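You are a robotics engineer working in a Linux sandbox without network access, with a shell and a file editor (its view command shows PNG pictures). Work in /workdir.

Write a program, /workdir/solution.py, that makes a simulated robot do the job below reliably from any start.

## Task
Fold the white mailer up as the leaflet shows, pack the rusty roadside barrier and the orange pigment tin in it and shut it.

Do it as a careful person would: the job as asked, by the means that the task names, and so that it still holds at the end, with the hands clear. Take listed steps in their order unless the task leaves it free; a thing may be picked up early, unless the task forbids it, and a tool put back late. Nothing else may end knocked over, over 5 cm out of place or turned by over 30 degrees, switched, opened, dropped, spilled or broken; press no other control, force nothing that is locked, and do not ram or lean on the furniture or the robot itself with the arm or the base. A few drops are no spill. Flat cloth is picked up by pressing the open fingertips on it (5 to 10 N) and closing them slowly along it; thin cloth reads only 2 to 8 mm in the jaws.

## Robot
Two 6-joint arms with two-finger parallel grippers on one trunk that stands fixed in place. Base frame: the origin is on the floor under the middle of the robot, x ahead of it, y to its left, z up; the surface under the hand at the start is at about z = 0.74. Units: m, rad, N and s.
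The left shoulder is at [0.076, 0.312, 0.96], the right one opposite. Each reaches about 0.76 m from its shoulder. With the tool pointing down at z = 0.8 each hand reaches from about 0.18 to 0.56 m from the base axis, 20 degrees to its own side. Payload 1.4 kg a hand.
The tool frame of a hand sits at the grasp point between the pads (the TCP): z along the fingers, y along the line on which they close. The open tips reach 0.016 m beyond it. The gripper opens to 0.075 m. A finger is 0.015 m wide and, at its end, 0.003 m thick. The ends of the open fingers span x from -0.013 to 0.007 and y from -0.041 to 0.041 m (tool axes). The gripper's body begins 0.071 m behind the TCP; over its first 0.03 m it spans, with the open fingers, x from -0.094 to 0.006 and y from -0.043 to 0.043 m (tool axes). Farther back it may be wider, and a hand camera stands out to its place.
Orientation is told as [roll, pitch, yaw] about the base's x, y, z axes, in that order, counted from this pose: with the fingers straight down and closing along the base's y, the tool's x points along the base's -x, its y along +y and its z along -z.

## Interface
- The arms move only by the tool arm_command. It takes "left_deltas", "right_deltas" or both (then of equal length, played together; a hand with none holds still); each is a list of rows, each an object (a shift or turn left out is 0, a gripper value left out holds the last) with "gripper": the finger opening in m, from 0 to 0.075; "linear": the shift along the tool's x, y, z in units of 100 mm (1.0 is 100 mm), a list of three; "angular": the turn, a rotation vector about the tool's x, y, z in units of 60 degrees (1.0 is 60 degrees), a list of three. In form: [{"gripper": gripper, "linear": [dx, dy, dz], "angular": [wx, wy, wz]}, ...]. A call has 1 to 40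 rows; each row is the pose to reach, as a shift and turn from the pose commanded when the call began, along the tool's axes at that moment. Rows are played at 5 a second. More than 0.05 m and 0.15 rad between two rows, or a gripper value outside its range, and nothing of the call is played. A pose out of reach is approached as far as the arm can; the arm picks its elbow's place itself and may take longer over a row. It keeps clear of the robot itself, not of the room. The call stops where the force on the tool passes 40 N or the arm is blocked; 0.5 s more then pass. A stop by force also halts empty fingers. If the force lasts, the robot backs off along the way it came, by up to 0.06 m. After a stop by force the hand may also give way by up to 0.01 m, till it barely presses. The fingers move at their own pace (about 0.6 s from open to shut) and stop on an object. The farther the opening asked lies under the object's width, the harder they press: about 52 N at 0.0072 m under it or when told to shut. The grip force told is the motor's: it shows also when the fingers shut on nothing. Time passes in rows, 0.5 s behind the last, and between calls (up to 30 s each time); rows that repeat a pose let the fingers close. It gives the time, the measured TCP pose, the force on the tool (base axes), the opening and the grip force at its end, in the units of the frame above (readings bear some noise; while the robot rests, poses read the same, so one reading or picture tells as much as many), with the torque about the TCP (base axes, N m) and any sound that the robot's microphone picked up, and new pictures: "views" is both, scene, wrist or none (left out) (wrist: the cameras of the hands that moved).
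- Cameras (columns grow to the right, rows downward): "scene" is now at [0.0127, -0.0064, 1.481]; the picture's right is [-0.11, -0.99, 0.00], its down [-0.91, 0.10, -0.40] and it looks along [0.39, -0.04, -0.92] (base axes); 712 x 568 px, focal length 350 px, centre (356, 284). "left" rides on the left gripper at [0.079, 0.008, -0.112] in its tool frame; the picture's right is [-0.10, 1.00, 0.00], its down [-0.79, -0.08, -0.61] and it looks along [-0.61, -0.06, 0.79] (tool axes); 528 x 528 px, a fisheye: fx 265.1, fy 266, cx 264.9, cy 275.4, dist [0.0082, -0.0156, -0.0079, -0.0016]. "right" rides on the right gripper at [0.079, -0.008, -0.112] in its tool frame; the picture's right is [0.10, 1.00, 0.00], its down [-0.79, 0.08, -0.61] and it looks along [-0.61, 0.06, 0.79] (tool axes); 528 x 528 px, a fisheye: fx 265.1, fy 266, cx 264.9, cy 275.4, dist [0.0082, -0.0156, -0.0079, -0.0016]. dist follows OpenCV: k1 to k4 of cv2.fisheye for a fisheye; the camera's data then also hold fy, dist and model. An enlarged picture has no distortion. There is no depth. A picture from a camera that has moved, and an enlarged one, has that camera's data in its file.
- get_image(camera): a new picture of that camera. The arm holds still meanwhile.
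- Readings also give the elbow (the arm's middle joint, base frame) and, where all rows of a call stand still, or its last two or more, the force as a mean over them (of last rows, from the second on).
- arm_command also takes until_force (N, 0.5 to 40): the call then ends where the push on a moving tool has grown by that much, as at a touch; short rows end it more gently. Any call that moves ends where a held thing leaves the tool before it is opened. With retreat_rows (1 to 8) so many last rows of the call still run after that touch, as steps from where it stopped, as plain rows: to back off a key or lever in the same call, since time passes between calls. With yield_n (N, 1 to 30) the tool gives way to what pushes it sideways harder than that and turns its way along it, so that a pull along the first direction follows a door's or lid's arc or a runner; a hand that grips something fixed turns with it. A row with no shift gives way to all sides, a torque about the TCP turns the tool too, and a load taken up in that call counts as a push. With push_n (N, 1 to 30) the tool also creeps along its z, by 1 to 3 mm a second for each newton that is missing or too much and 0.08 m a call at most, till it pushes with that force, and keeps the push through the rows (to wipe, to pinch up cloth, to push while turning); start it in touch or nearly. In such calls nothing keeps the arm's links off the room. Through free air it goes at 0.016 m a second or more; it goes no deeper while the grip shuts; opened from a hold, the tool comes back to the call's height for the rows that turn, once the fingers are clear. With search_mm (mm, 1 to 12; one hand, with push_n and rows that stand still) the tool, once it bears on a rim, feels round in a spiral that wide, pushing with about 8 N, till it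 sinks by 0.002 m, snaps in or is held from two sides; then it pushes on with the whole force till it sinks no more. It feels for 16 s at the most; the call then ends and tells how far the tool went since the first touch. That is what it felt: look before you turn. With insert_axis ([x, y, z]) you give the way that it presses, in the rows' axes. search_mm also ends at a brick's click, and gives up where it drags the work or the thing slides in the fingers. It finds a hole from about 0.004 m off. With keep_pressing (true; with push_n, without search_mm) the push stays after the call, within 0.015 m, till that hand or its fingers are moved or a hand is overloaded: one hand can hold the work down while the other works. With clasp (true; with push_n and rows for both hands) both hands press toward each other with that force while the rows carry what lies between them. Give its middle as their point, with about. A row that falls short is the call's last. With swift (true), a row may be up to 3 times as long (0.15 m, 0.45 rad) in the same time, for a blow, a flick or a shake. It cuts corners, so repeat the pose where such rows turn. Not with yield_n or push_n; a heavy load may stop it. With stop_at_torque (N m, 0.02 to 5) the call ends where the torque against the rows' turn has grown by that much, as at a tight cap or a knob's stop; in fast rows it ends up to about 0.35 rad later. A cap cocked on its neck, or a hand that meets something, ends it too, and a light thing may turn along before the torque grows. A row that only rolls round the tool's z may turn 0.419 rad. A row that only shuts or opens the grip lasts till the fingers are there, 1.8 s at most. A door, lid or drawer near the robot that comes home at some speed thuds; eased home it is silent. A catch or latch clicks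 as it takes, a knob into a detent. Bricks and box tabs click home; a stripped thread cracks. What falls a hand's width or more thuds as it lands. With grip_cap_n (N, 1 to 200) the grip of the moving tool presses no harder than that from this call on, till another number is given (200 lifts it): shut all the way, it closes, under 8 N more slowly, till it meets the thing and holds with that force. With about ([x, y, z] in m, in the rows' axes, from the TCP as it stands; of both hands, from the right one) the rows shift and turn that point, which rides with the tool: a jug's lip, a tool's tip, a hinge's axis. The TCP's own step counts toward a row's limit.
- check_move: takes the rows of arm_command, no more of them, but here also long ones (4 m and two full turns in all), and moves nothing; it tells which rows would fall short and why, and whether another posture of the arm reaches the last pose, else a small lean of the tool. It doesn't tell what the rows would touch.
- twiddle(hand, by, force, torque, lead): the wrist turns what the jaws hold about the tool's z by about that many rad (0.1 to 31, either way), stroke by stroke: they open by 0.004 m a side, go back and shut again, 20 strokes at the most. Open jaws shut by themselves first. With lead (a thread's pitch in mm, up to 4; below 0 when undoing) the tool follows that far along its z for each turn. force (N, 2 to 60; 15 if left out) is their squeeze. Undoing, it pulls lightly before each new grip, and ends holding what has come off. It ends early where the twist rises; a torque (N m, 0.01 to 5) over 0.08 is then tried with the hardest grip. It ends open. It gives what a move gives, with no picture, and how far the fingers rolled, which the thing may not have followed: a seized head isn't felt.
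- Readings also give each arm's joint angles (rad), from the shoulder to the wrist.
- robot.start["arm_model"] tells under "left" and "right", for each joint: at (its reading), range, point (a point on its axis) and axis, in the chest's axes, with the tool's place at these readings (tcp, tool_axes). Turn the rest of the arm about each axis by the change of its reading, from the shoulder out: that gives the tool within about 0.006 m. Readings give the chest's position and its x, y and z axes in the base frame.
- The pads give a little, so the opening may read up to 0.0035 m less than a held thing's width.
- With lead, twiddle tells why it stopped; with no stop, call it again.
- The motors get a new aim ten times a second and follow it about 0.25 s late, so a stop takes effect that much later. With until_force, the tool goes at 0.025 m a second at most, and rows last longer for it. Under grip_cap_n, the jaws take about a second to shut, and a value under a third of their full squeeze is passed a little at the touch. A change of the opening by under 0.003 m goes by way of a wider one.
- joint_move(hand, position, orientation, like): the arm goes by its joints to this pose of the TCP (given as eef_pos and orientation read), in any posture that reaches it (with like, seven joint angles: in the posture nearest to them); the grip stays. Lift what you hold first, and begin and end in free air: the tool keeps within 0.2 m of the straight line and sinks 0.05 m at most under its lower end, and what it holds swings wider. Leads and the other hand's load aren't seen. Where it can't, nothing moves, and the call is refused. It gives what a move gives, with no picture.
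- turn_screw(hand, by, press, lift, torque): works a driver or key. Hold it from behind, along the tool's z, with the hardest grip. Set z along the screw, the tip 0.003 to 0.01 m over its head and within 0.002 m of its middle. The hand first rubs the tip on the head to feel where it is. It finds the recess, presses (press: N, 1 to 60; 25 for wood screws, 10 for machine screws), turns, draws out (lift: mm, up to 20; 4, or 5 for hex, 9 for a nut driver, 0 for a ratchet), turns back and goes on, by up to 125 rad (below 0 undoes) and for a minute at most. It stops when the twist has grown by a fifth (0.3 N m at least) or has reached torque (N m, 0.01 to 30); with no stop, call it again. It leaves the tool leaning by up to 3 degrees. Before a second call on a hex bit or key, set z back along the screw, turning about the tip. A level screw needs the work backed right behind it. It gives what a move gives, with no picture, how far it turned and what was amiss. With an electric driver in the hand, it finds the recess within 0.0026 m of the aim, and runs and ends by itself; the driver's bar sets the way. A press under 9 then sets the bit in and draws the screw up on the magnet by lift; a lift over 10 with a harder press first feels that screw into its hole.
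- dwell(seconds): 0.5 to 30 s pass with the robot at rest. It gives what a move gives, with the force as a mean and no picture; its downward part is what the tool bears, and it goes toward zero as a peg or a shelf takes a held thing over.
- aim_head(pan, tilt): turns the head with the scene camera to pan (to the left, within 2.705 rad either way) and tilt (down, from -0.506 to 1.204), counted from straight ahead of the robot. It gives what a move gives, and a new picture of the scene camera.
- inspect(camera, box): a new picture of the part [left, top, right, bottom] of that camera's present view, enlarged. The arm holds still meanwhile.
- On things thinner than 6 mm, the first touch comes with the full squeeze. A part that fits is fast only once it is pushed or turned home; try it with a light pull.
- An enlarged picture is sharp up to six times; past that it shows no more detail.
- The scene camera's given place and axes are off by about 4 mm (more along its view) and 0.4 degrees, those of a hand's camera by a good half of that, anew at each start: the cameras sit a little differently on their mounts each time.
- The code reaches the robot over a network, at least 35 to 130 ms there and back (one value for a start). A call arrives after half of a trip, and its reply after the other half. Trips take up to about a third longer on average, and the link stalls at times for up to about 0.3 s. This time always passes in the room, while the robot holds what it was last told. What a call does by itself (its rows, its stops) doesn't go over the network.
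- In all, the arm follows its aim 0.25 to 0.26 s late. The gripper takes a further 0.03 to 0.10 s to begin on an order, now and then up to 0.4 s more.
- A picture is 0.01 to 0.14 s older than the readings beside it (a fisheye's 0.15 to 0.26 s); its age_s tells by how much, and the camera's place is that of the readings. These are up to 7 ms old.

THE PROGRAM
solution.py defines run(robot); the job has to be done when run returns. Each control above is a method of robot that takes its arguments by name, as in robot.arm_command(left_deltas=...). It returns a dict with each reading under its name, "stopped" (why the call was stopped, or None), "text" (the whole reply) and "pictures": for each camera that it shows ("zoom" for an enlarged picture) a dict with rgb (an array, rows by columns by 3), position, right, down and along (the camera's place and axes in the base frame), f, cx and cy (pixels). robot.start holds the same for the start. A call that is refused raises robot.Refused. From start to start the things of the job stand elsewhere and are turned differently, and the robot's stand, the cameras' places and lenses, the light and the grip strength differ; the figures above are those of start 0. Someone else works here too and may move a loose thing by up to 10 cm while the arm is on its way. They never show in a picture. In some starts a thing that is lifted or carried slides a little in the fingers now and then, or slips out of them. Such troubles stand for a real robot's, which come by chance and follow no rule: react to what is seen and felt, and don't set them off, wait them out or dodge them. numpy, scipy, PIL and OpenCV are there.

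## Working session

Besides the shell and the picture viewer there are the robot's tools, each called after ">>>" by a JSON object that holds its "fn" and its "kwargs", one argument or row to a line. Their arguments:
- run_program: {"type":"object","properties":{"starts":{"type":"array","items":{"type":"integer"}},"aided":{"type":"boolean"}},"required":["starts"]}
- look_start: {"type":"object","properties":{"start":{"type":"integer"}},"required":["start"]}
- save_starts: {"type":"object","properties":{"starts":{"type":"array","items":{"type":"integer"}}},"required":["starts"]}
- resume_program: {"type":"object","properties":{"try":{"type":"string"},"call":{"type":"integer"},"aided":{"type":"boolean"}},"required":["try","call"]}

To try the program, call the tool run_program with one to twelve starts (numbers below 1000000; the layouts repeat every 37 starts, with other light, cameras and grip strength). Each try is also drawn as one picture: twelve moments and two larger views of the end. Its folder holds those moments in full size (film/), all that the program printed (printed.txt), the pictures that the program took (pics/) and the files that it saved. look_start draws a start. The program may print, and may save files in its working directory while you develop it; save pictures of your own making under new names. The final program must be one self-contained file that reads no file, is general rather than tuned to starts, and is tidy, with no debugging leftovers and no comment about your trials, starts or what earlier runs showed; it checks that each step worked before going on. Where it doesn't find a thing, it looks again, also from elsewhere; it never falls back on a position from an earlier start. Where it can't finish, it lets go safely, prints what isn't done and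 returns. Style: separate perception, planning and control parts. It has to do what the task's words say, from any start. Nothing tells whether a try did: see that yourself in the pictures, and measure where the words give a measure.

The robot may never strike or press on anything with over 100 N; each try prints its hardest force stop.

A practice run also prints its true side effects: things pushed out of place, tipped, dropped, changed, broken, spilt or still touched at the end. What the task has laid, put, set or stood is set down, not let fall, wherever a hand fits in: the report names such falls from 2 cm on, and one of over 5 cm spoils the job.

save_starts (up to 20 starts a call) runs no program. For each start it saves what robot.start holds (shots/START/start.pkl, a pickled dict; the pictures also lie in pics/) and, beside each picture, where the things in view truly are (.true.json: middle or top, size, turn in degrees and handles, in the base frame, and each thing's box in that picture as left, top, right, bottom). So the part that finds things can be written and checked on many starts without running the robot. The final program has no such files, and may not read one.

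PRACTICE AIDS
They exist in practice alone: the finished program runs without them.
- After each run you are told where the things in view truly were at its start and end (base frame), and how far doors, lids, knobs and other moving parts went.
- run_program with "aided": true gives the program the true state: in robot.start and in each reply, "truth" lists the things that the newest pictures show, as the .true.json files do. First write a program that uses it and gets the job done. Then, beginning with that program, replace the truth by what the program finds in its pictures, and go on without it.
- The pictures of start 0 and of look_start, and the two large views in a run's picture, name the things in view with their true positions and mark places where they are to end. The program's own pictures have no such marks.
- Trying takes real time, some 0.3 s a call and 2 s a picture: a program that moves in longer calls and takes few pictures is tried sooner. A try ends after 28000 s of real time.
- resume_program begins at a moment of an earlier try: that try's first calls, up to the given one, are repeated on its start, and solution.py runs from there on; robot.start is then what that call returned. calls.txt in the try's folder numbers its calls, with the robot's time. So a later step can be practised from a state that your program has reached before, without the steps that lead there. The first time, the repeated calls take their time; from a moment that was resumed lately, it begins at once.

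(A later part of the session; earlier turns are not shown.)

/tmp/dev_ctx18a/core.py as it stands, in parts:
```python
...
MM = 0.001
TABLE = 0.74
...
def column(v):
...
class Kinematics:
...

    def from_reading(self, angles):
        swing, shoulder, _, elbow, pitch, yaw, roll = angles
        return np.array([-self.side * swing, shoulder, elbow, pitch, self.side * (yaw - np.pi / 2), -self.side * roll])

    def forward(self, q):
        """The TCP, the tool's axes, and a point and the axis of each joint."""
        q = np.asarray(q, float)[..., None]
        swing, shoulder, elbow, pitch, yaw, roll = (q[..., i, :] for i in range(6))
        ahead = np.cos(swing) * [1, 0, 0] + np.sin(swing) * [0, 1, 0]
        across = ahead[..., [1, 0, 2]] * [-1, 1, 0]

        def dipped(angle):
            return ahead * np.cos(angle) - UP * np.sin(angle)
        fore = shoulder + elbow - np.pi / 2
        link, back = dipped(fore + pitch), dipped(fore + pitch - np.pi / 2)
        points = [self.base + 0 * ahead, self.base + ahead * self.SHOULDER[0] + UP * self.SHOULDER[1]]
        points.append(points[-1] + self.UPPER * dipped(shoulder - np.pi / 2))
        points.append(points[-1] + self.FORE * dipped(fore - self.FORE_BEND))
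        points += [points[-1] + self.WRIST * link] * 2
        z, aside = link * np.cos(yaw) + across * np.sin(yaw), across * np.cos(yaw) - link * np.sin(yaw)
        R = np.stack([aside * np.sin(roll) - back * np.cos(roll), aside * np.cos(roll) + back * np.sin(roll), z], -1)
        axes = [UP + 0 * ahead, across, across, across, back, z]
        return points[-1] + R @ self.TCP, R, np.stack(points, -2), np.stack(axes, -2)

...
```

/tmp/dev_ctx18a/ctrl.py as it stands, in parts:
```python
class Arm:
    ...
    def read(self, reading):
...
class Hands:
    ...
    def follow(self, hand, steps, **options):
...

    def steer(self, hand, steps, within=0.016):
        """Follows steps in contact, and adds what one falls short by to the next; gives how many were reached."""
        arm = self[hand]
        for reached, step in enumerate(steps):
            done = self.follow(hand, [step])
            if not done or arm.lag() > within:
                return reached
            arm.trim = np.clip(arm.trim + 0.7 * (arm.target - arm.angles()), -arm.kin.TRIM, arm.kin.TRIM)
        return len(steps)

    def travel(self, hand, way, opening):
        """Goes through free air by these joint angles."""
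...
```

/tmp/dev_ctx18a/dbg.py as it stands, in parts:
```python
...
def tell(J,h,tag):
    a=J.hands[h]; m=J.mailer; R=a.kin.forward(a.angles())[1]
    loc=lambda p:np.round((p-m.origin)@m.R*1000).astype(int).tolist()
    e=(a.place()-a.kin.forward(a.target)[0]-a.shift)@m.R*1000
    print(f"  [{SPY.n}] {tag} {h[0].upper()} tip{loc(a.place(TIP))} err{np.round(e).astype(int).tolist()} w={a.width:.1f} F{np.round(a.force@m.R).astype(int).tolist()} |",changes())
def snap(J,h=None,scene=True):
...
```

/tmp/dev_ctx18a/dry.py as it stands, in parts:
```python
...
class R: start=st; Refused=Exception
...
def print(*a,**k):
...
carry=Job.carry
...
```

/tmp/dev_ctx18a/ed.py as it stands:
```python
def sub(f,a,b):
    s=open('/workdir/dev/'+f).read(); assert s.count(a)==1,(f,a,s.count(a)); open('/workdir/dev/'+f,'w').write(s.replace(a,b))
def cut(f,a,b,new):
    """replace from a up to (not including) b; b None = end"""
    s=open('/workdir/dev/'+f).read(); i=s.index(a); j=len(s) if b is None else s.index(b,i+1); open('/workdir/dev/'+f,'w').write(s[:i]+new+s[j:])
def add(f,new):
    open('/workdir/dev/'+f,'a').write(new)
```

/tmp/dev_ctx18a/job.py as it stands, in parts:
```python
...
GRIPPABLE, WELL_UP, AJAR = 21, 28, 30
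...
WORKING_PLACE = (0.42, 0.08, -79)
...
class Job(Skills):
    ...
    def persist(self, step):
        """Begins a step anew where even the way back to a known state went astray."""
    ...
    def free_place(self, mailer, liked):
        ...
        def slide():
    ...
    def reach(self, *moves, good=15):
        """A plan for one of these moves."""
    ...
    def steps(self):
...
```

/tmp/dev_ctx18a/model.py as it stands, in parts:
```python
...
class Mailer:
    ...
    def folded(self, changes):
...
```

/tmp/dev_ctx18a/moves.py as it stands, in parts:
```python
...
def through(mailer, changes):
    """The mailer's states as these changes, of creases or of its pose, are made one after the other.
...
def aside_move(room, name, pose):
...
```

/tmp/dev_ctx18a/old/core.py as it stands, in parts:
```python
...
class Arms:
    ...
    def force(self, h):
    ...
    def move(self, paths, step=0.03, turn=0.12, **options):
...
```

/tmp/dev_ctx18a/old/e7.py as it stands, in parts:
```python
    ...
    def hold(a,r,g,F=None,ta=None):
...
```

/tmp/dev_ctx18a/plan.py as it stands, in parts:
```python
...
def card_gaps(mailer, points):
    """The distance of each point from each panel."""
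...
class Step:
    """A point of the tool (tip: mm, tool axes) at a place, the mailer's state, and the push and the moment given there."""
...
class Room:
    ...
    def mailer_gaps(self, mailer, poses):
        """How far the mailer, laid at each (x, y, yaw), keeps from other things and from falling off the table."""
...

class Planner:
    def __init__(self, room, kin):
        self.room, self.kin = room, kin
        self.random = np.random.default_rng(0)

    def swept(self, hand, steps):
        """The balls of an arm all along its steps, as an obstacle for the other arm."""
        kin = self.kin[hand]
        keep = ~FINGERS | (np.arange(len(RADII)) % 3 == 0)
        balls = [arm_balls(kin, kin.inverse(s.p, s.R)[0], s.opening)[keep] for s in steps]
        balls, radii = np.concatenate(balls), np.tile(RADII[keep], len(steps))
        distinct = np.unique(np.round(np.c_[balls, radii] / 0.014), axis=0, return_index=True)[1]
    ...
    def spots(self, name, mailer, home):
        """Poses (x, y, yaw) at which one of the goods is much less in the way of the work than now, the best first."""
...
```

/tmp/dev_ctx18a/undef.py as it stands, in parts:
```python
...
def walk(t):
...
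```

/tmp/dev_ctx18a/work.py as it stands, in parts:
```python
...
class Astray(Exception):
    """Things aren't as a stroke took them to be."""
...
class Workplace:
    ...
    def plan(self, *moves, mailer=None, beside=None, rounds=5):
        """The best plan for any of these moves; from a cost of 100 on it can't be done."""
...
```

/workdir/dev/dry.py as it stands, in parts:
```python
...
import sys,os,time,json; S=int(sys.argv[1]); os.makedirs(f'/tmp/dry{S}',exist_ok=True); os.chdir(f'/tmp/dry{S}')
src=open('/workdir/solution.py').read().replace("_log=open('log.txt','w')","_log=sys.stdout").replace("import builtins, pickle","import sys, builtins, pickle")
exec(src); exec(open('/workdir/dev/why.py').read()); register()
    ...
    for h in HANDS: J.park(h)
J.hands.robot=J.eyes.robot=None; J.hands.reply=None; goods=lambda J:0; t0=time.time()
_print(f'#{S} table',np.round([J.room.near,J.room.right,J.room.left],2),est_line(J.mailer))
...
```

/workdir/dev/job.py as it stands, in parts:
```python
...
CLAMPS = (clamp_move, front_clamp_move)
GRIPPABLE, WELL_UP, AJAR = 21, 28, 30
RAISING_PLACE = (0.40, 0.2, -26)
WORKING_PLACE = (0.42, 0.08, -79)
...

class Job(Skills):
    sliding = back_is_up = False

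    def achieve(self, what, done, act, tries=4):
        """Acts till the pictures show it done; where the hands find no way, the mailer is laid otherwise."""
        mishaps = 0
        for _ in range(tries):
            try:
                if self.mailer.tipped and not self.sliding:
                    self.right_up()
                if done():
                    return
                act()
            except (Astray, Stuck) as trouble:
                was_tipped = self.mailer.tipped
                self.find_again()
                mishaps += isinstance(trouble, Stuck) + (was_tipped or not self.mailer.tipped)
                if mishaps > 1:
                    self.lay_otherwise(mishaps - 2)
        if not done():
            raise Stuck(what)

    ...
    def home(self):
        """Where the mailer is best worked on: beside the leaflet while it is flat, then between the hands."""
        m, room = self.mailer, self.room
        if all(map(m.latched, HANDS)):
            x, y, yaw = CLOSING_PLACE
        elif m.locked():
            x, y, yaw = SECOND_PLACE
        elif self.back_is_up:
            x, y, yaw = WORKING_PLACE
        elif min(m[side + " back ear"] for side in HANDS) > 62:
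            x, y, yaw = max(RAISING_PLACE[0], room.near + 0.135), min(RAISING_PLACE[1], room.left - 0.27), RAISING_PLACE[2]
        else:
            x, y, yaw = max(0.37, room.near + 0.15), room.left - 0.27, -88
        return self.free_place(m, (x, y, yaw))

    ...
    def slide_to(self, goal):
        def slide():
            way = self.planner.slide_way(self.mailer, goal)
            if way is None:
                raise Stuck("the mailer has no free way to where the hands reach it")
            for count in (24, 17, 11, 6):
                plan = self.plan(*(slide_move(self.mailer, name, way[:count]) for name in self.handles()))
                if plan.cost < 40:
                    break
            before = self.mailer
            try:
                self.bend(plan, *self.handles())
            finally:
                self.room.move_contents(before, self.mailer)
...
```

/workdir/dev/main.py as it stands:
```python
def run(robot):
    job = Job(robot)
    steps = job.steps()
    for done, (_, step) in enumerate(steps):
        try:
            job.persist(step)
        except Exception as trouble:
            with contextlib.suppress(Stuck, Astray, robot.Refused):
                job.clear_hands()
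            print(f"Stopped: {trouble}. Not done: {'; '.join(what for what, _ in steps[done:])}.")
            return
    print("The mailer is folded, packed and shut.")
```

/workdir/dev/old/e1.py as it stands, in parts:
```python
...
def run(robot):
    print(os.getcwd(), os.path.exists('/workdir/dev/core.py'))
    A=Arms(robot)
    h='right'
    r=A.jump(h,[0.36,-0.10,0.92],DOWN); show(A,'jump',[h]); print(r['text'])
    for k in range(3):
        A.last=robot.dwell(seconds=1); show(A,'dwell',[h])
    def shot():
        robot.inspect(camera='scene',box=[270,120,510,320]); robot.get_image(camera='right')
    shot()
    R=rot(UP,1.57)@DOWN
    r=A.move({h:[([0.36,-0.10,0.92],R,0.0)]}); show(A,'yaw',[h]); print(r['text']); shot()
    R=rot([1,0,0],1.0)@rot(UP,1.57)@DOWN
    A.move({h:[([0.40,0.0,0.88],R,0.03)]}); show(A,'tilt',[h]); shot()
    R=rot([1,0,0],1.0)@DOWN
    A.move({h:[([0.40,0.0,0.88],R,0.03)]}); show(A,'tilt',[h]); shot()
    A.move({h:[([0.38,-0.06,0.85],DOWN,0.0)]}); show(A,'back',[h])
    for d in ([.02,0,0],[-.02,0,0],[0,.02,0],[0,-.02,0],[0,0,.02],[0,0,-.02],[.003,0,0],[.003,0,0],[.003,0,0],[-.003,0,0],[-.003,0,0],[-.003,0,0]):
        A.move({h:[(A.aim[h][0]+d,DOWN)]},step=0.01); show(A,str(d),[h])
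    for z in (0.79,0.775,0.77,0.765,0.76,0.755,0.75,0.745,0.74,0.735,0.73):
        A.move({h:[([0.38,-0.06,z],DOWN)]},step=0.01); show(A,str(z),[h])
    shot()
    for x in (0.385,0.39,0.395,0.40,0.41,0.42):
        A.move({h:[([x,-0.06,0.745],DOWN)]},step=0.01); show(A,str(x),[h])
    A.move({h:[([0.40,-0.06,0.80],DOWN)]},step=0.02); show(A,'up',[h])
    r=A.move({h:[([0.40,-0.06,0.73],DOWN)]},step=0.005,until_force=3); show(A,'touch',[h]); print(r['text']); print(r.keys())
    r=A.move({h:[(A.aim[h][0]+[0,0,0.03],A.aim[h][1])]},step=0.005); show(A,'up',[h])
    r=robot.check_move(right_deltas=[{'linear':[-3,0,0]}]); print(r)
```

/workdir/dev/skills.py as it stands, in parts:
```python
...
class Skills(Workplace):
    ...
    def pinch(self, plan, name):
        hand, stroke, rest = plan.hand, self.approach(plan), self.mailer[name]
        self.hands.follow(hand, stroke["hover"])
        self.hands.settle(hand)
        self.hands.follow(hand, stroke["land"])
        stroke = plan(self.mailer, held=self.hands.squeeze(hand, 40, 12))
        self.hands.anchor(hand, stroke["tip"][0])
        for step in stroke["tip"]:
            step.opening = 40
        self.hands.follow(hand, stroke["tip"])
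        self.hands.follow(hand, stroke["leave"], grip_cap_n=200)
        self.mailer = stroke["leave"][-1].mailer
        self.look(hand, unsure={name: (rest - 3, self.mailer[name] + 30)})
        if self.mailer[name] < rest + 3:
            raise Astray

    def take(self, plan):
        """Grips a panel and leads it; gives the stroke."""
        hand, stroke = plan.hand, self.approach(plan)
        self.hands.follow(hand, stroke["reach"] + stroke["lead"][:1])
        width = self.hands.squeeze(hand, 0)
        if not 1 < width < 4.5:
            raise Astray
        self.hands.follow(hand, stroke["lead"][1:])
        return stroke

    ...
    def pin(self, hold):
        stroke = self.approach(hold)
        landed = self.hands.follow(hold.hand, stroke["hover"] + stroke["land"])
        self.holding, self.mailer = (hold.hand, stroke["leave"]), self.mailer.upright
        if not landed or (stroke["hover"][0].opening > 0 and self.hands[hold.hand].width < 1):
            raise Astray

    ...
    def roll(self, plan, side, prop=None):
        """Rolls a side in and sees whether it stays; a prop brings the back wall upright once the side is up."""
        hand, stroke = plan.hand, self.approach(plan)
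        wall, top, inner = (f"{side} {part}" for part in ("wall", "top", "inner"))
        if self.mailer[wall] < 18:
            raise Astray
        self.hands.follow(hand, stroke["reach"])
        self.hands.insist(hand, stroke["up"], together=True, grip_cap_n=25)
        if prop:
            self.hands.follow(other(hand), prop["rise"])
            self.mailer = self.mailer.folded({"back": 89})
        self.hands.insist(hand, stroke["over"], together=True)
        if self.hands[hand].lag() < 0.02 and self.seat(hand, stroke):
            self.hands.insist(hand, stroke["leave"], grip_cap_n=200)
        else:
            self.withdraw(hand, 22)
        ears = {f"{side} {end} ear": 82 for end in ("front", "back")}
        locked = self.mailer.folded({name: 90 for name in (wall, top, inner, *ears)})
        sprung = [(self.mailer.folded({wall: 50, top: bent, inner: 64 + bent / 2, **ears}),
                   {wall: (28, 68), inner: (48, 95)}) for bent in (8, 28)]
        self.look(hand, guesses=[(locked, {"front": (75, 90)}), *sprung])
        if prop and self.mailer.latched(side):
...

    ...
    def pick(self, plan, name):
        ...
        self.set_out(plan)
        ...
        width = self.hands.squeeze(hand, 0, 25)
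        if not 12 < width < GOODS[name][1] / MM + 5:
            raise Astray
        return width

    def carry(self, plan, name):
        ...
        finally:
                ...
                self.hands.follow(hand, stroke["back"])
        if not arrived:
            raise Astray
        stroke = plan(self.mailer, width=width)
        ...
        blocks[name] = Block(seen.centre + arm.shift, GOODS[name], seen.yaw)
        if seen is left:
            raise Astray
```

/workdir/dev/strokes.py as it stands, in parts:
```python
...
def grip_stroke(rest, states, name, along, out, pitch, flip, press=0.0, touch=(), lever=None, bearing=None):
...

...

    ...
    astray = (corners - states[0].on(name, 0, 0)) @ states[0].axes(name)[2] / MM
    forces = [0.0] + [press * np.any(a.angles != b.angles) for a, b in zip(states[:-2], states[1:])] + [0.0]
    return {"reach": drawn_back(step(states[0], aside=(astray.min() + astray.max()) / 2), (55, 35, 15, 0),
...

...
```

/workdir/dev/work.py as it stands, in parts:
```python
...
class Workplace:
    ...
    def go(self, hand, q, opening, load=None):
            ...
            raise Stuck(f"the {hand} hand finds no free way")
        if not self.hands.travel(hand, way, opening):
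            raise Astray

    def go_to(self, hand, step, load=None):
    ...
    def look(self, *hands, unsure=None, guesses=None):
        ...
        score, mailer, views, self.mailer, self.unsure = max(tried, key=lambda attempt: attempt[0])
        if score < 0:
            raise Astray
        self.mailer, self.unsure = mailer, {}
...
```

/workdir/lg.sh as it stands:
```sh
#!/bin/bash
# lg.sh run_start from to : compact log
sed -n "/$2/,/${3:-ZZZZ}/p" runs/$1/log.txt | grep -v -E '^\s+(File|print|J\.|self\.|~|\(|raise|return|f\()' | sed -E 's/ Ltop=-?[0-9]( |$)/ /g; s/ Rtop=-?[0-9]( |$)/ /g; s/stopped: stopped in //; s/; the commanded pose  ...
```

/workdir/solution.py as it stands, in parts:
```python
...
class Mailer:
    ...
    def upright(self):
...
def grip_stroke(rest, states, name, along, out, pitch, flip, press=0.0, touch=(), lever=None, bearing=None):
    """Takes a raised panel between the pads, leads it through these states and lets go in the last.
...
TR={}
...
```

```bash
cd /workdir; cat > /tmp/p.py <<'EOF'
from ed import *
sub('strokes.py','press * np.any(a.angles != b.angles) for','press * (np.abs(a.angles - b.angles).max() > 0.001) for')
sub('job.py','''        def slide():
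            way = self.planner''','''        def slide():
            nonlocal goal
            if self.room.mailer_gaps(self.mailer, goal) < 0.008:
                goal = self.free_place(self.mailer, goal)
            way = self.planner''')
sub('job.py','''        elif self.back_is_up:
            x, y, yaw = WORKING_PLACE
''','''        elif self.back_is_up:
            (x, y, yaw), m = WORKING_PLACE, m.folded({"back": min(m["back"], SAGGED)})
''')
sub('job.py','GRIPPABLE, WELL_UP, AJAR = 21, 28, 30\n','GRIPPABLE, WELL_UP, AJAR, SAGGED = 21, 28, 30, 36\nPATIENCE = 3000\n')
sub('job.py','''        for _ in range(tries):
            try:
''','''        for _ in range(tries):
            if self.hands.reply["time"] > PATIENCE:
                break
            try:
''')
sub('job.py','''                was_tipped = self.mailer.tipped
''','''                print(f"Looking again, as {trouble}.")
                was_tipped = self.mailer.tipped
''')
sub('ctrl.py','''    def steer(self, hand, steps, within=0.016):''','''    def steer(self, hand, steps, within=0.02):''')
sub('ctrl.py','''            done = self.follow(hand, [step])
''','''            done = self.follow(hand, [step])
            if not done and "left the tool" in str(self.reply["stopped"]):
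                done = self.follow(hand, [step])
''')
sub('work.py','''        if not self.hands.travel(hand, way, opening):
            raise Astray''','''        if not self.hands.travel(hand, way, opening):
            raise Astray(f"the {hand} hand was stopped on its way")''')
sub('work.py','''        if score < 0:
            raise Astray''','''        if score < 0:
            raise Astray("the mailer doesn't look as expected")''')
sub('work.py','''> 0.02:
            raise Astray''','''> 0.02:
            raise Astray("the mailer has moved")''')
sub('skills.py','''< rest + 3:
            raise Astray''','''< rest + 3:
            raise Astray(f"the {name} slipped from the fingertips")''')
sub('skills.py','''< width < 4.5:
            raise Astray''','''< width < 4.5:
            raise Astray(f"the fingers missed {plan.move.what}")''')
sub('skills.py','''.width < 1):
            raise Astray''','''.width < 1):
            raise Astray(f"the hand has no hold on {hold.move.what}")''')
sub('skills.py','''[wall] < 18:
            raise Astray''','''[wall] < 18:
            raise Astray(f"the {wall} lies too low")''')
sub('skills.py','''> 0.3:
            raise Astray''','''> 0.3:
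            raise Astray(f"the {name} has moved")''')
sub('skills.py','''/ MM + 5:
            raise Astray''','''/ MM + 5:
            raise Astray(f"the fingers missed the {name}")''')
sub('skills.py','''        if not arrived:
            raise Astray''','''        if not arrived:
            raise Astray(f"the {name} didn't get to its place")''')
sub('skills.py','''        if seen is left:
            raise Astray''','''        if seen is left:
            raise Astray(f"the {name} isn't where it was set down")''')
sub('main.py','''    for done, (_, step) in enumerate(steps):
        try:
            job.persist(step)
''','''    for done, (what, step) in enumerate(steps):
        try:
            job.persist(step)
            print(f"Done: {what}.")
''')
sub('main.py',"join(what for what, _ in steps[done:])","join(left for left, _ in steps[done:])")
def head(f,t):
    s=open('/workdir/dev/'+f).read(); open('/workdir/dev/'+f,'w').write('\n\n# '+'-'*118+'\n# '+t+'\n# '+'-'*118+'\n'+('\n' if s.lstrip('\n').startswith(('class ','def ')) else '')+'\n'+s.lstrip('\n'))
head('model.py','Model: the mailer as stiff panels joined by creases')
head('vision.py','Perception: fitting the model to pictures, finding the table and the goods, learning the cameras\' errors')
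head('plan.py','Planning: free space, strokes of the hands, and the choice of their values')
head('ctrl.py','Control: playing steps on the soft arms')
head('work.py','The job: looking, skills, and the steps of the leaflet')
s=open('/workdir/dev/core.py').read()
open('/workdir/dev/core.py','w').write('''"""Folds a roll-end mailer up, packs a barrier and a tin in it and shuts it.

A model of the mailer is fitted to the cameras' pictures before and after each stroke. Strokes are laid out in the
mailer's own axes, and their free values are chosen for reach and clearance. Each step is repeated till the pictures
show it done. Places in the base frame are in metres, places on the mailer and openings in millimetres, creases in degrees.
"""
'''+s)
EOF
PYTHONPATH=dev python3 /tmp/p.py; ./mkd.sh e29; cp solution.py /tmp/devsol.py; sed -i "s#/workdir/solution.py#/tmp/devsol.py#" dev/fake.py dev/dry.py; (OMP_NUM_THREADS=1 timeout 100 python3 dev/dry.py 9 ends > /tmp/d9.txt 2>&1 &) ; (OMP_NUM_THREADS=1 timeout 100 python3 dev/fake.py /workdir/runs/069_start21/cp_ends.pkl > /tmp/f21.txt 2>&1 &) ; echo './mk.sh core model vision survey eyes plan strokes moves ctrl work skills job main' > mkf.sh; chmod +x mkf.sh; ./mkf.sh; grep -n "raise Astray$" solution.py; wc solution.py; awk 'length>130' solution.py | wc -l; python3 - <<'EOF'
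import re,ast
s=open('/workdir/solution.py').read(); t=ast.parse(s)
names=set()
for n in ast.walk(t):
    if isinstance(n,(ast.FunctionDef,ast.ClassDef)): names.add(n.name)
    if isinstance(n,ast.Name) and isinstance(n.ctx,ast.Store) and n.id.isupper(): names.add(n.id)
    if isinstance(n,ast.Attribute) and isinstance(n.ctx,ast.Store): names.add(n.attr)
print([n for n in names if len(re.findall(r'\b'+n+r'\b',s))<2])
print([l for l in s.split('\n') if '#' in l and not l.startswith('# --')])
EOF
cat dev/vision.py | sed -n '1,20p'
```

```text
  2666  16390 135690 solution.py
11
['from_reading', '__call__']
['# Model: the mailer as stiff panels joined by creases', "# Perception: fitting the model to pictures, finding the table and the goods, learning the cameras' errors", '# Planning: free space, strokes of the hands, and the choice of their values', '# Control: playing steps on the soft arms', '# The job: looking, skills, and the steps of the leaflet']


# ----------------------------------------------------------------------------------------------------------------------
# Perception: fitting the model to pictures, finding the table and the goods, learning the cameras' errors
# ----------------------------------------------------------------------------------------------------------------------


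class View:
    """One picture with its camera."""

    def __init__(self, picture):
        self.rgb = np.asarray(picture["rgb"])
        self.position = np.array(picture["position"], float)
        u, _, vt = np.linalg.svd(np.column_stack([picture[k] for k in ("right", "down", "along")]))
        self.R = u @ vt
        self.focal = np.array([picture["f"], picture.get("fy", picture["f"])])
        self.centre = np.array([picture["cx"], picture["cy"]])
        self.dist = picture["dist"] if picture.get("model") == "fisheye" else None
        smooth = cv2.GaussianBlur(self.rgb.astype(np.float32), (0, 0), 0.7) + 12
        self.tones = np.dstack([smooth[..., 2], np.log(smooth[..., 2] / smooth[..., 0])])
```

```bash
cd /workdir; sed -n '1,32p' dev/ctrl.py; grep -h "left the tool" runs/069_start24/log.txt | head -2; awk 'length>130 {print FILENAME":"NR": "$0}' solution.py | cut -c1-190; grep -n "^import\|^from\|^    *import" solution.py; grep -n "view\.\(tones\|rgb\)" dev/vision.py | head -5; sleep 45; cut -c1-260 /tmp/d9.txt; grep -v "^  plan [LR] " /tmp/f21.txt | cut -c1-170 | head -30
```

```text
# ----------------------------------------------------------------------------------------------------------------------
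# Control: playing steps on the soft arms
# ----------------------------------------------------------------------------------------------------------------------


class Arm:
    """What is known of one arm: its errors, its last command and the true angles that this aims at."""

    def __init__(self, hand, reading):
        self.hand, self.kin = hand, Kinematics(hand)
        self.trim, self.drag, self.torque, self.shift = np.zeros(6), np.zeros(6), np.zeros(6), np.zeros(3)
        self.read(reading)
        self.aim, self.target, self.opening, self.adrift = self.pose, self.angles(), min(self.width, OPEN), True

    def read(self, reading):
        self.pose = self.kin.displaced + reading[self.hand + "_eef_pos"], from_rpy(reading[self.hand + "_orientation"])
        self.measured = self.kin.inverse(*self.pose)[0]
        self.width = reading[self.hand + "_grip_width"] / MM
        self.force = np.array(reading[self.hand + "_force"])

    def correct(self, offsets, displaced):
        """Takes on new figures for the joints' offsets and for how far the whole arm stands from where it reads."""
        kin, change = self.kin, displaced - self.kin.displaced
        self.pose, self.aim = ((p + change, R) for p, R in (self.pose, self.aim))
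        self.target, kin.base = self.target + offsets - kin.offsets, kin.base + change
        kin.offsets, kin.displaced = offsets, displaced

    def angles(self):
        return self.measured + self.kin.offsets + self.kin.sag(self.measured) - self.kin.FLEX * self.torque

   !! call 424 stopped: stopped in row 2 (right hand): the held thing left the tool; the commanded pose is now the measured one
   !! call 664 stopped: stopped in row 1 (right hand): the held thing left the tool; the commanded pose is now the measured one
solution.py:592:             scores = [score + agreement(state.folded({name: a}), views, carried & ~later) - abs(a - mailer[name]) / 15 for a in angles]
solution.py:593:             peaks += [(scores[k], state.folded({name: angles[k]})) for k in range(len(angles)) if scores[k] == max(scores[max(k - 2, 0):k + 3])]
solution.py:962:     x, y, z = np.tensordot(R.transpose(2, 0, 1).astype(np.float32), points.T.astype(np.float32), 1) - column(corner).astype(np.float32)
solution.py:1052:         gap = np.minimum(points[..., 2] - TABLE, card_gaps(mailer, points.reshape(-1, 3)).min(0).reshape(points.shape[:-1]) - 0.006)
solution.py:1201:         poses = np.vstack([now, self.random.uniform((max(room.near, 0.24), room.right, -50), (0.56, room.right + 0.2, 50), (3000, 3))])
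solution.py:1204:         cost = np.maximum(points[..., 1] - home[1] + 0.35 - leeway, 0).max(1) + 0.04 * np.linalg.norm(poses[:, :2] - now[:2], axis=1)
solution.py:1647:         lowered = grip_stroke(there, through(there, [{ear: 88, "back": 66}, mailer.pose, {"back": mailer["back"] + 4}]), ear, **values)
solution.py:1648:         stay = [Step(upright[-1].p, upright[-1].R, (0, 0, 0), 0, state, upright[-1].touch) for state in (upright[-1].mailer, *states)]
solution.py:2548:             plan = self.plan(roll_move(side), mailer=self.mailer.folded({"back": 89}), beside=self.planner.swept(hold.hand, prop["rise"]))
solution.py:2599:                 plans = (self.plan(aside_move(self.room, name, pose)) for pose in self.planner.spots(name, self.mailer, WORKING_PLACE))
solution.py:2609:         self.achieve(f"the {name} isn't in the mailer", packed, lambda: self.carry(self.reach(pack_move(self.room, name), good=40), name), 6)
7:import contextlib
8:import copy
10:import numpy as np
11:import cv2
12:from scipy.optimize import least_squares
13:from scipy.spatial.transform import Rotation
135:    bright, neutral = np.moveaxis(view.sample(view.tones, line), -1, 0)
206:    patch = view.sample(view.rgb[..., 0].astype(np.float32), guess + grid)
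#9 table [ 0.31 -0.38  0.53] front=54 back=42 Lbe=88 Linner=31 Rbe=95 Rinner=31 @445,200,-26
 front: >(0.42,0.08,-79) FAIL Traceback (most recent call last):
  File "/workdir/dev/dry.py", line 54, in <module>
    try: f(J)
         ~^^^
  File "<string>", line 2777, in <lambda>
  File "<string>", line 2617, in fold_front
  File "/workdir/dev/dry.py", line 36, in sl2
    sl(s,goal)
    ~~^^^^^^^^
  File "<string>", line 2438, in slide_to
  File "<string>", line 2357, in achieve
TypeError: 'NoneType' object is not subscriptable
 front=54 back=42 Lbe=88 Linner=31 Rbe=95 Rinner=31 @445,200,-26
>> front
== front call 288 t=148 real=30 cpu=30
front=90 back=41 Lfe=92 Lbe=76 Linner=43 Rfe=92 Rbe=75 Rinner=32 @371,212,-71
>> right
```

```bash
cd /workdir; cat > /tmp/p.py <<'EOF'
from ed import *
cut('core.py','    def from_reading(self','    def forward(self','')
sub('ctrl.py','''        self.force = np.array(reading[self.hand + "_force"])
''','')
sub('dbg.py','np.round(a.force@m.R)','np.round(np.array(J.hands.reply[h+"_force"])@m.R)')
sub('dry.py','J.hands.reply=None','J.hands.reply={"time":0}')
sub('vision.py','- abs(a - mailer[name]) / 15 for a in angles]','- abs(a - mailer[name]) / 15\n                      for a in angles]')
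sub('vision.py','for k in range(len(angles)) if scores[k]','for k in range(len(angles))\n                      if scores[k]')
sub('plan.py','''    x, y, z = np.tensordot(R.transpose(2, 0, 1).astype(np.float32), points.T.astype(np.float32), 1) - column(corner).astype(np.float32)
''','''    axes, points, corner = (v.astype(np.float32) for v in (R.transpose(2, 0, 1), points.T, column(corner)))
    x, y, z = np.tensordot(axes, points, 1) - corner
''')
sub('plan.py','''        gap = np.minimum(points[..., 2] - TABLE, card_gaps(mailer, points.reshape(-1, 3)).min(0).reshape(points.shape[:-1]) - 0.006)
''','''        card = card_gaps(mailer, points.reshape(-1, 3)).min(0).reshape(points.shape[:-1])
        gap = np.minimum(points[..., 2] - TABLE, card - 0.006)
''')
sub('plan.py','''        poses = np.vstack([now, self.random.uniform((max(room.near, 0.24), room.right, -50), (0.56, room.right + 0.2, 50), (3000, 3))])
''','''        low, high = (max(room.near, 0.24), room.right, -50), (0.56, room.right + 0.2, 50)
        poses = np.vstack([now, self.random.uniform(low, high, (3000, 3))])
''')
sub('plan.py','''- leeway, 0).max(1) + 0.04 * np.linalg''','''- leeway, 0).max(1)
        cost += 0.04 * np.linalg''')
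sub('moves.py','''        lowered = grip_stroke(there, through(there, [{ear: 88, "back": 66}, mailer.pose, {"back": mailer["back"] + 4}]), ear, **values)
        stay = [Step(upright[-1].p, upright[-1].R, (0, 0, 0), 0, state, upright[-1].touch) for state in (upright[-1].mailer, *states)]
''','''        way_back = through(there, [{ear: 88, "back": 66}, mailer.pose, {"back": mailer["back"] + 4}])
        lowered, last = grip_stroke(there, way_back, ear, **values), upright[-1]
        stay = [Step(last.p, last.R, (0, 0, 0), 0, state, last.touch) for state in (last.mailer, *states)]
''')
sub('job.py','''mailer=self.mailer.folded({"back": 89}), beside=self''','''mailer=self.mailer.folded({"back": 89}),
                             beside=self''')
sub('job.py','''                plans = (self.plan(aside_move(self.room, name, pose)) for pose in self.planner.spots(name, self.mailer, WORKING_PLACE))
''','''                spots = self.planner.spots(name, self.mailer, WORKING_PLACE)
                plans = (self.plan(aside_move(self.room, name, pose)) for pose in spots)
''')
sub('job.py','''packed, lambda: self.carry(self.reach(''','''packed,
                     lambda: self.carry(self.reach(''')
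sub('job.py','''class Job(Skills):
''','''class Job(Skills):
    """The steps of the leaflet, each with its check."""

''')
sub('plan.py','''class Planner:
''','''class Planner:
    """Chooses the values of strokes, ways through free air, and places for things."""

''')
EOF
PYTHONPATH=dev python3 /tmp/p.py; grep -v "^  plan [LR] " /tmp/f21.txt | cut -c1-170 | head -30; ./mkd.sh e29; cp solution.py /tmp/devsol.py; ./mkf.sh; export OMP_NUM_THREADS=1; (timeout 30 python3 dev/dry.py 3 > /tmp/d3.txt 2>&1 &); timeout 45 python3 dev/dry.py 9 front 2>&1 | cut -c1-200; cut -c1-200 /tmp/d3.txt; grep -n "from_reading\|\.force\b" solution.py; tail -16 solution.py
```

```text
>> front
== front call 288 t=148 real=30 cpu=30
front=90 back=41 Lfe=92 Lbe=76 Linner=43 Rfe=92 Rbe=75 Rinner=32 @371,212,-71
>> right
#9 table [ 0.31 -0.38  0.53] front=90 back=42 Lfe=92 Lbe=88 Linner=31 Rfe=92 Rbe=95 Rinner=31 @421,102,-92
 right: floor:L4 Rinner:R2 Lback ear:L1 Rroll:R5 [19s cpu, 85s]
 left: >(0.44,0.03,-96) front:L0 
#3 table [ 0.27 -0.49  0.41]  @428,152,-108
 aside: barrier:R0 tin:R0 [3s cpu, 46s]
 edges: ^Linner:L0 ^Linner:L0 ^Rinner:L0 ^Rinner:L0 ^Lback ear:L3 ^Lback ear:L3 ^Rback ear:L5 ^Rback ear:L5 >(0.40,0.14,-77) 
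                ("shut the lid", self.shut)]


def run(robot):
    job = Job(robot)
    steps = job.steps()
    for done, (what, step) in enumerate(steps):
        try:
            job.persist(step)
            print(f"Done: {what}.")
        except Exception as trouble:
            with contextlib.suppress(Stuck, Astray, robot.Refused):
                job.clear_hands()
            print(f"Stopped: {trouble}. Not done: {'; '.join(left for left, _ in steps[done:])}.")
            return
    print("The mailer is folded, packed and shut.")
```

```bash
cd /workdir; sed -n '/>> right/,$p' /tmp/f21.txt | awk '{print $2,$3,$NF}' | tr '\n' ';' | cut -c1-1500; echo; W=150 ./lg.sh 069_start21 '>> right' | grep "plan(\|take:lead" | head -12;  W=150 ./lg.sh 069_start44 '>> right' | grep "plan(\|take:lead" | head -8; grep -h '^== \(front\|right\)' runs/068_start{1,3,5,16,37,39,45,50}/log.txt | awk '{printf "%s ",$7}'; echo; head -2 runs/068_start{1,3,5,16,37,39,45,50}/log.txt | grep '^\[' | cut -c1-50
```

```text
right  right;R 3.3 1.6s;L 0.0 2.4s;R 3.3 1.1s;R 5.0 0.6s;L 0.1 5.7s;R 5.0 1.2s;R 5.0 0.8s;L 0.1 9.0s;R 5.0 1.4s;R 5.0 0.8s;L 0.1 7.5s;R 5.0 1.9s;R 5.0 0.9s;L 0.1 7.6s;R 5.0 1.6s;R 5.0 1.6s;L 0.2 7.0s;R 5.0 2.7s;R 5.0 1.4s;

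plan(5) the front L 0.0 along=1 out=29 pitch=-0 flip=1
[399] take:lead L tip[74, -45, 33] err[2, 0, 2] w=1.9 F[1, 2, -1] |  @381,153,-61
plan(2) the floor L 0.7 x=59 y=37 lean_x=-6 lean_y=7 roll=142
plan(1) the right inner R 0.9 along=-9 out=37 pitch=36 flip=0
[412] take:lead R tip[154, -9, 90] err[4, -1, 1] w=1.9 F[1, -4, 0] | front=84 Rwall=40 Rinner=48 @381,153,-61
plan(2) the left back ear L 0.1 along=-2 out=42 pitch=53 flip=-0
[423] take:lead L tip[-51, 37, 52] err[-53, -23, 2] w=1.9 F[-1, 2, 12] | back=58 Lbe=112 @325,151,-100
plan(2) the left back ear L 0.0 along=-4 out=42 pitch=55 flip=-1
[444] take:lead L tip[-55, 39, 55] err[-51, -20, 3] w=1.9 F[0, 5, 11] | back=59 lid=-3 Lbe=111 @331,148,-99
plan(1) the front L 0.0 along=0 out=33 pitch=-0 flip=1
[464] take:lead L tip[-25, -34, 36] err[0, -1, 2] w=1.9 F[2, 2, -1] | back=38 Rwall=26 @410,175,-63 z1 tilt1
plan(2) the left back ear L 0.1 along=6 out=38 pitch=52 flip=-0
plan(2) the floor L 0.0 x=62 y=47 lean_x=-1 lean_y=0 roll=114
plan(1) the right inner R 2.4 along=-45 out=30 pitch=45 flip=1
[370] take:lead R tip[155, -45, 80] err[5, 0, -1] w=2.2 F[-2, 3, -1] | front=87 Rwall=37 @353,255,-62
plan(2) the left back ear L 0.1 along=-2 out=42 pitch=53 flip=-0
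[381] take:lead L tip[44, 12, 49] err[-60, -20, 0] w=2.2 F[-1, 4, 11] | back=57 lid=-3 Lbe=116 @316,166,-104
plan(2) the left back ear L 0.1 along=-3 out=42 pitch=54 flip=-0
[402] take:lead L tip[41, 14, 50] err[-55, -15, 0] w=2.2 F[0, 5, 11] | back=58 Lbe=116 @326,161,-104
plan(1) the front L 0.0 along=-0 out=22 pitch=-1 flip=1
cpu=107 cpu=134 cpu=105 cpu=123 cpu=101 cpu=121 cpu=108 cpu=136 cpu=116 cpu=138 cpu=84 cpu=112 cpu=139 cpu=158 cpu=105 cpu=125 
[ 0.175  0.725 -0.33   0.56 ]  @370,285,-112 {'nex
[ 0.265  0.815 -0.485  0.415]  @430,150,-108 {'nex
[ 0.21   0.785 -0.33   0.575]  @350,275,-104 {'nex
[ 0.17   0.735 -0.33   0.57 ]  @310,290,-60 {'next
[ 0.305  0.885 -0.43   0.475]  @445,150,-52 {'next
[ 0.26   0.845 -0.485  0.415]  @425,185,-44 {'next
[ 0.31   0.895 -0.375  0.52 ]  @500,225,-68 {'next
[ 0.21   0.8   -0.45   0.465]  @450,170,-100 {'nex
```

```bash
cd /workdir; ./mkf.sh; cp solution.py /tmp/final_070.py; rm -rf /tmp/dev_070; cp -r dev /tmp/dev_070; grep -c "TR\[" solution.py
```

```text
0
```

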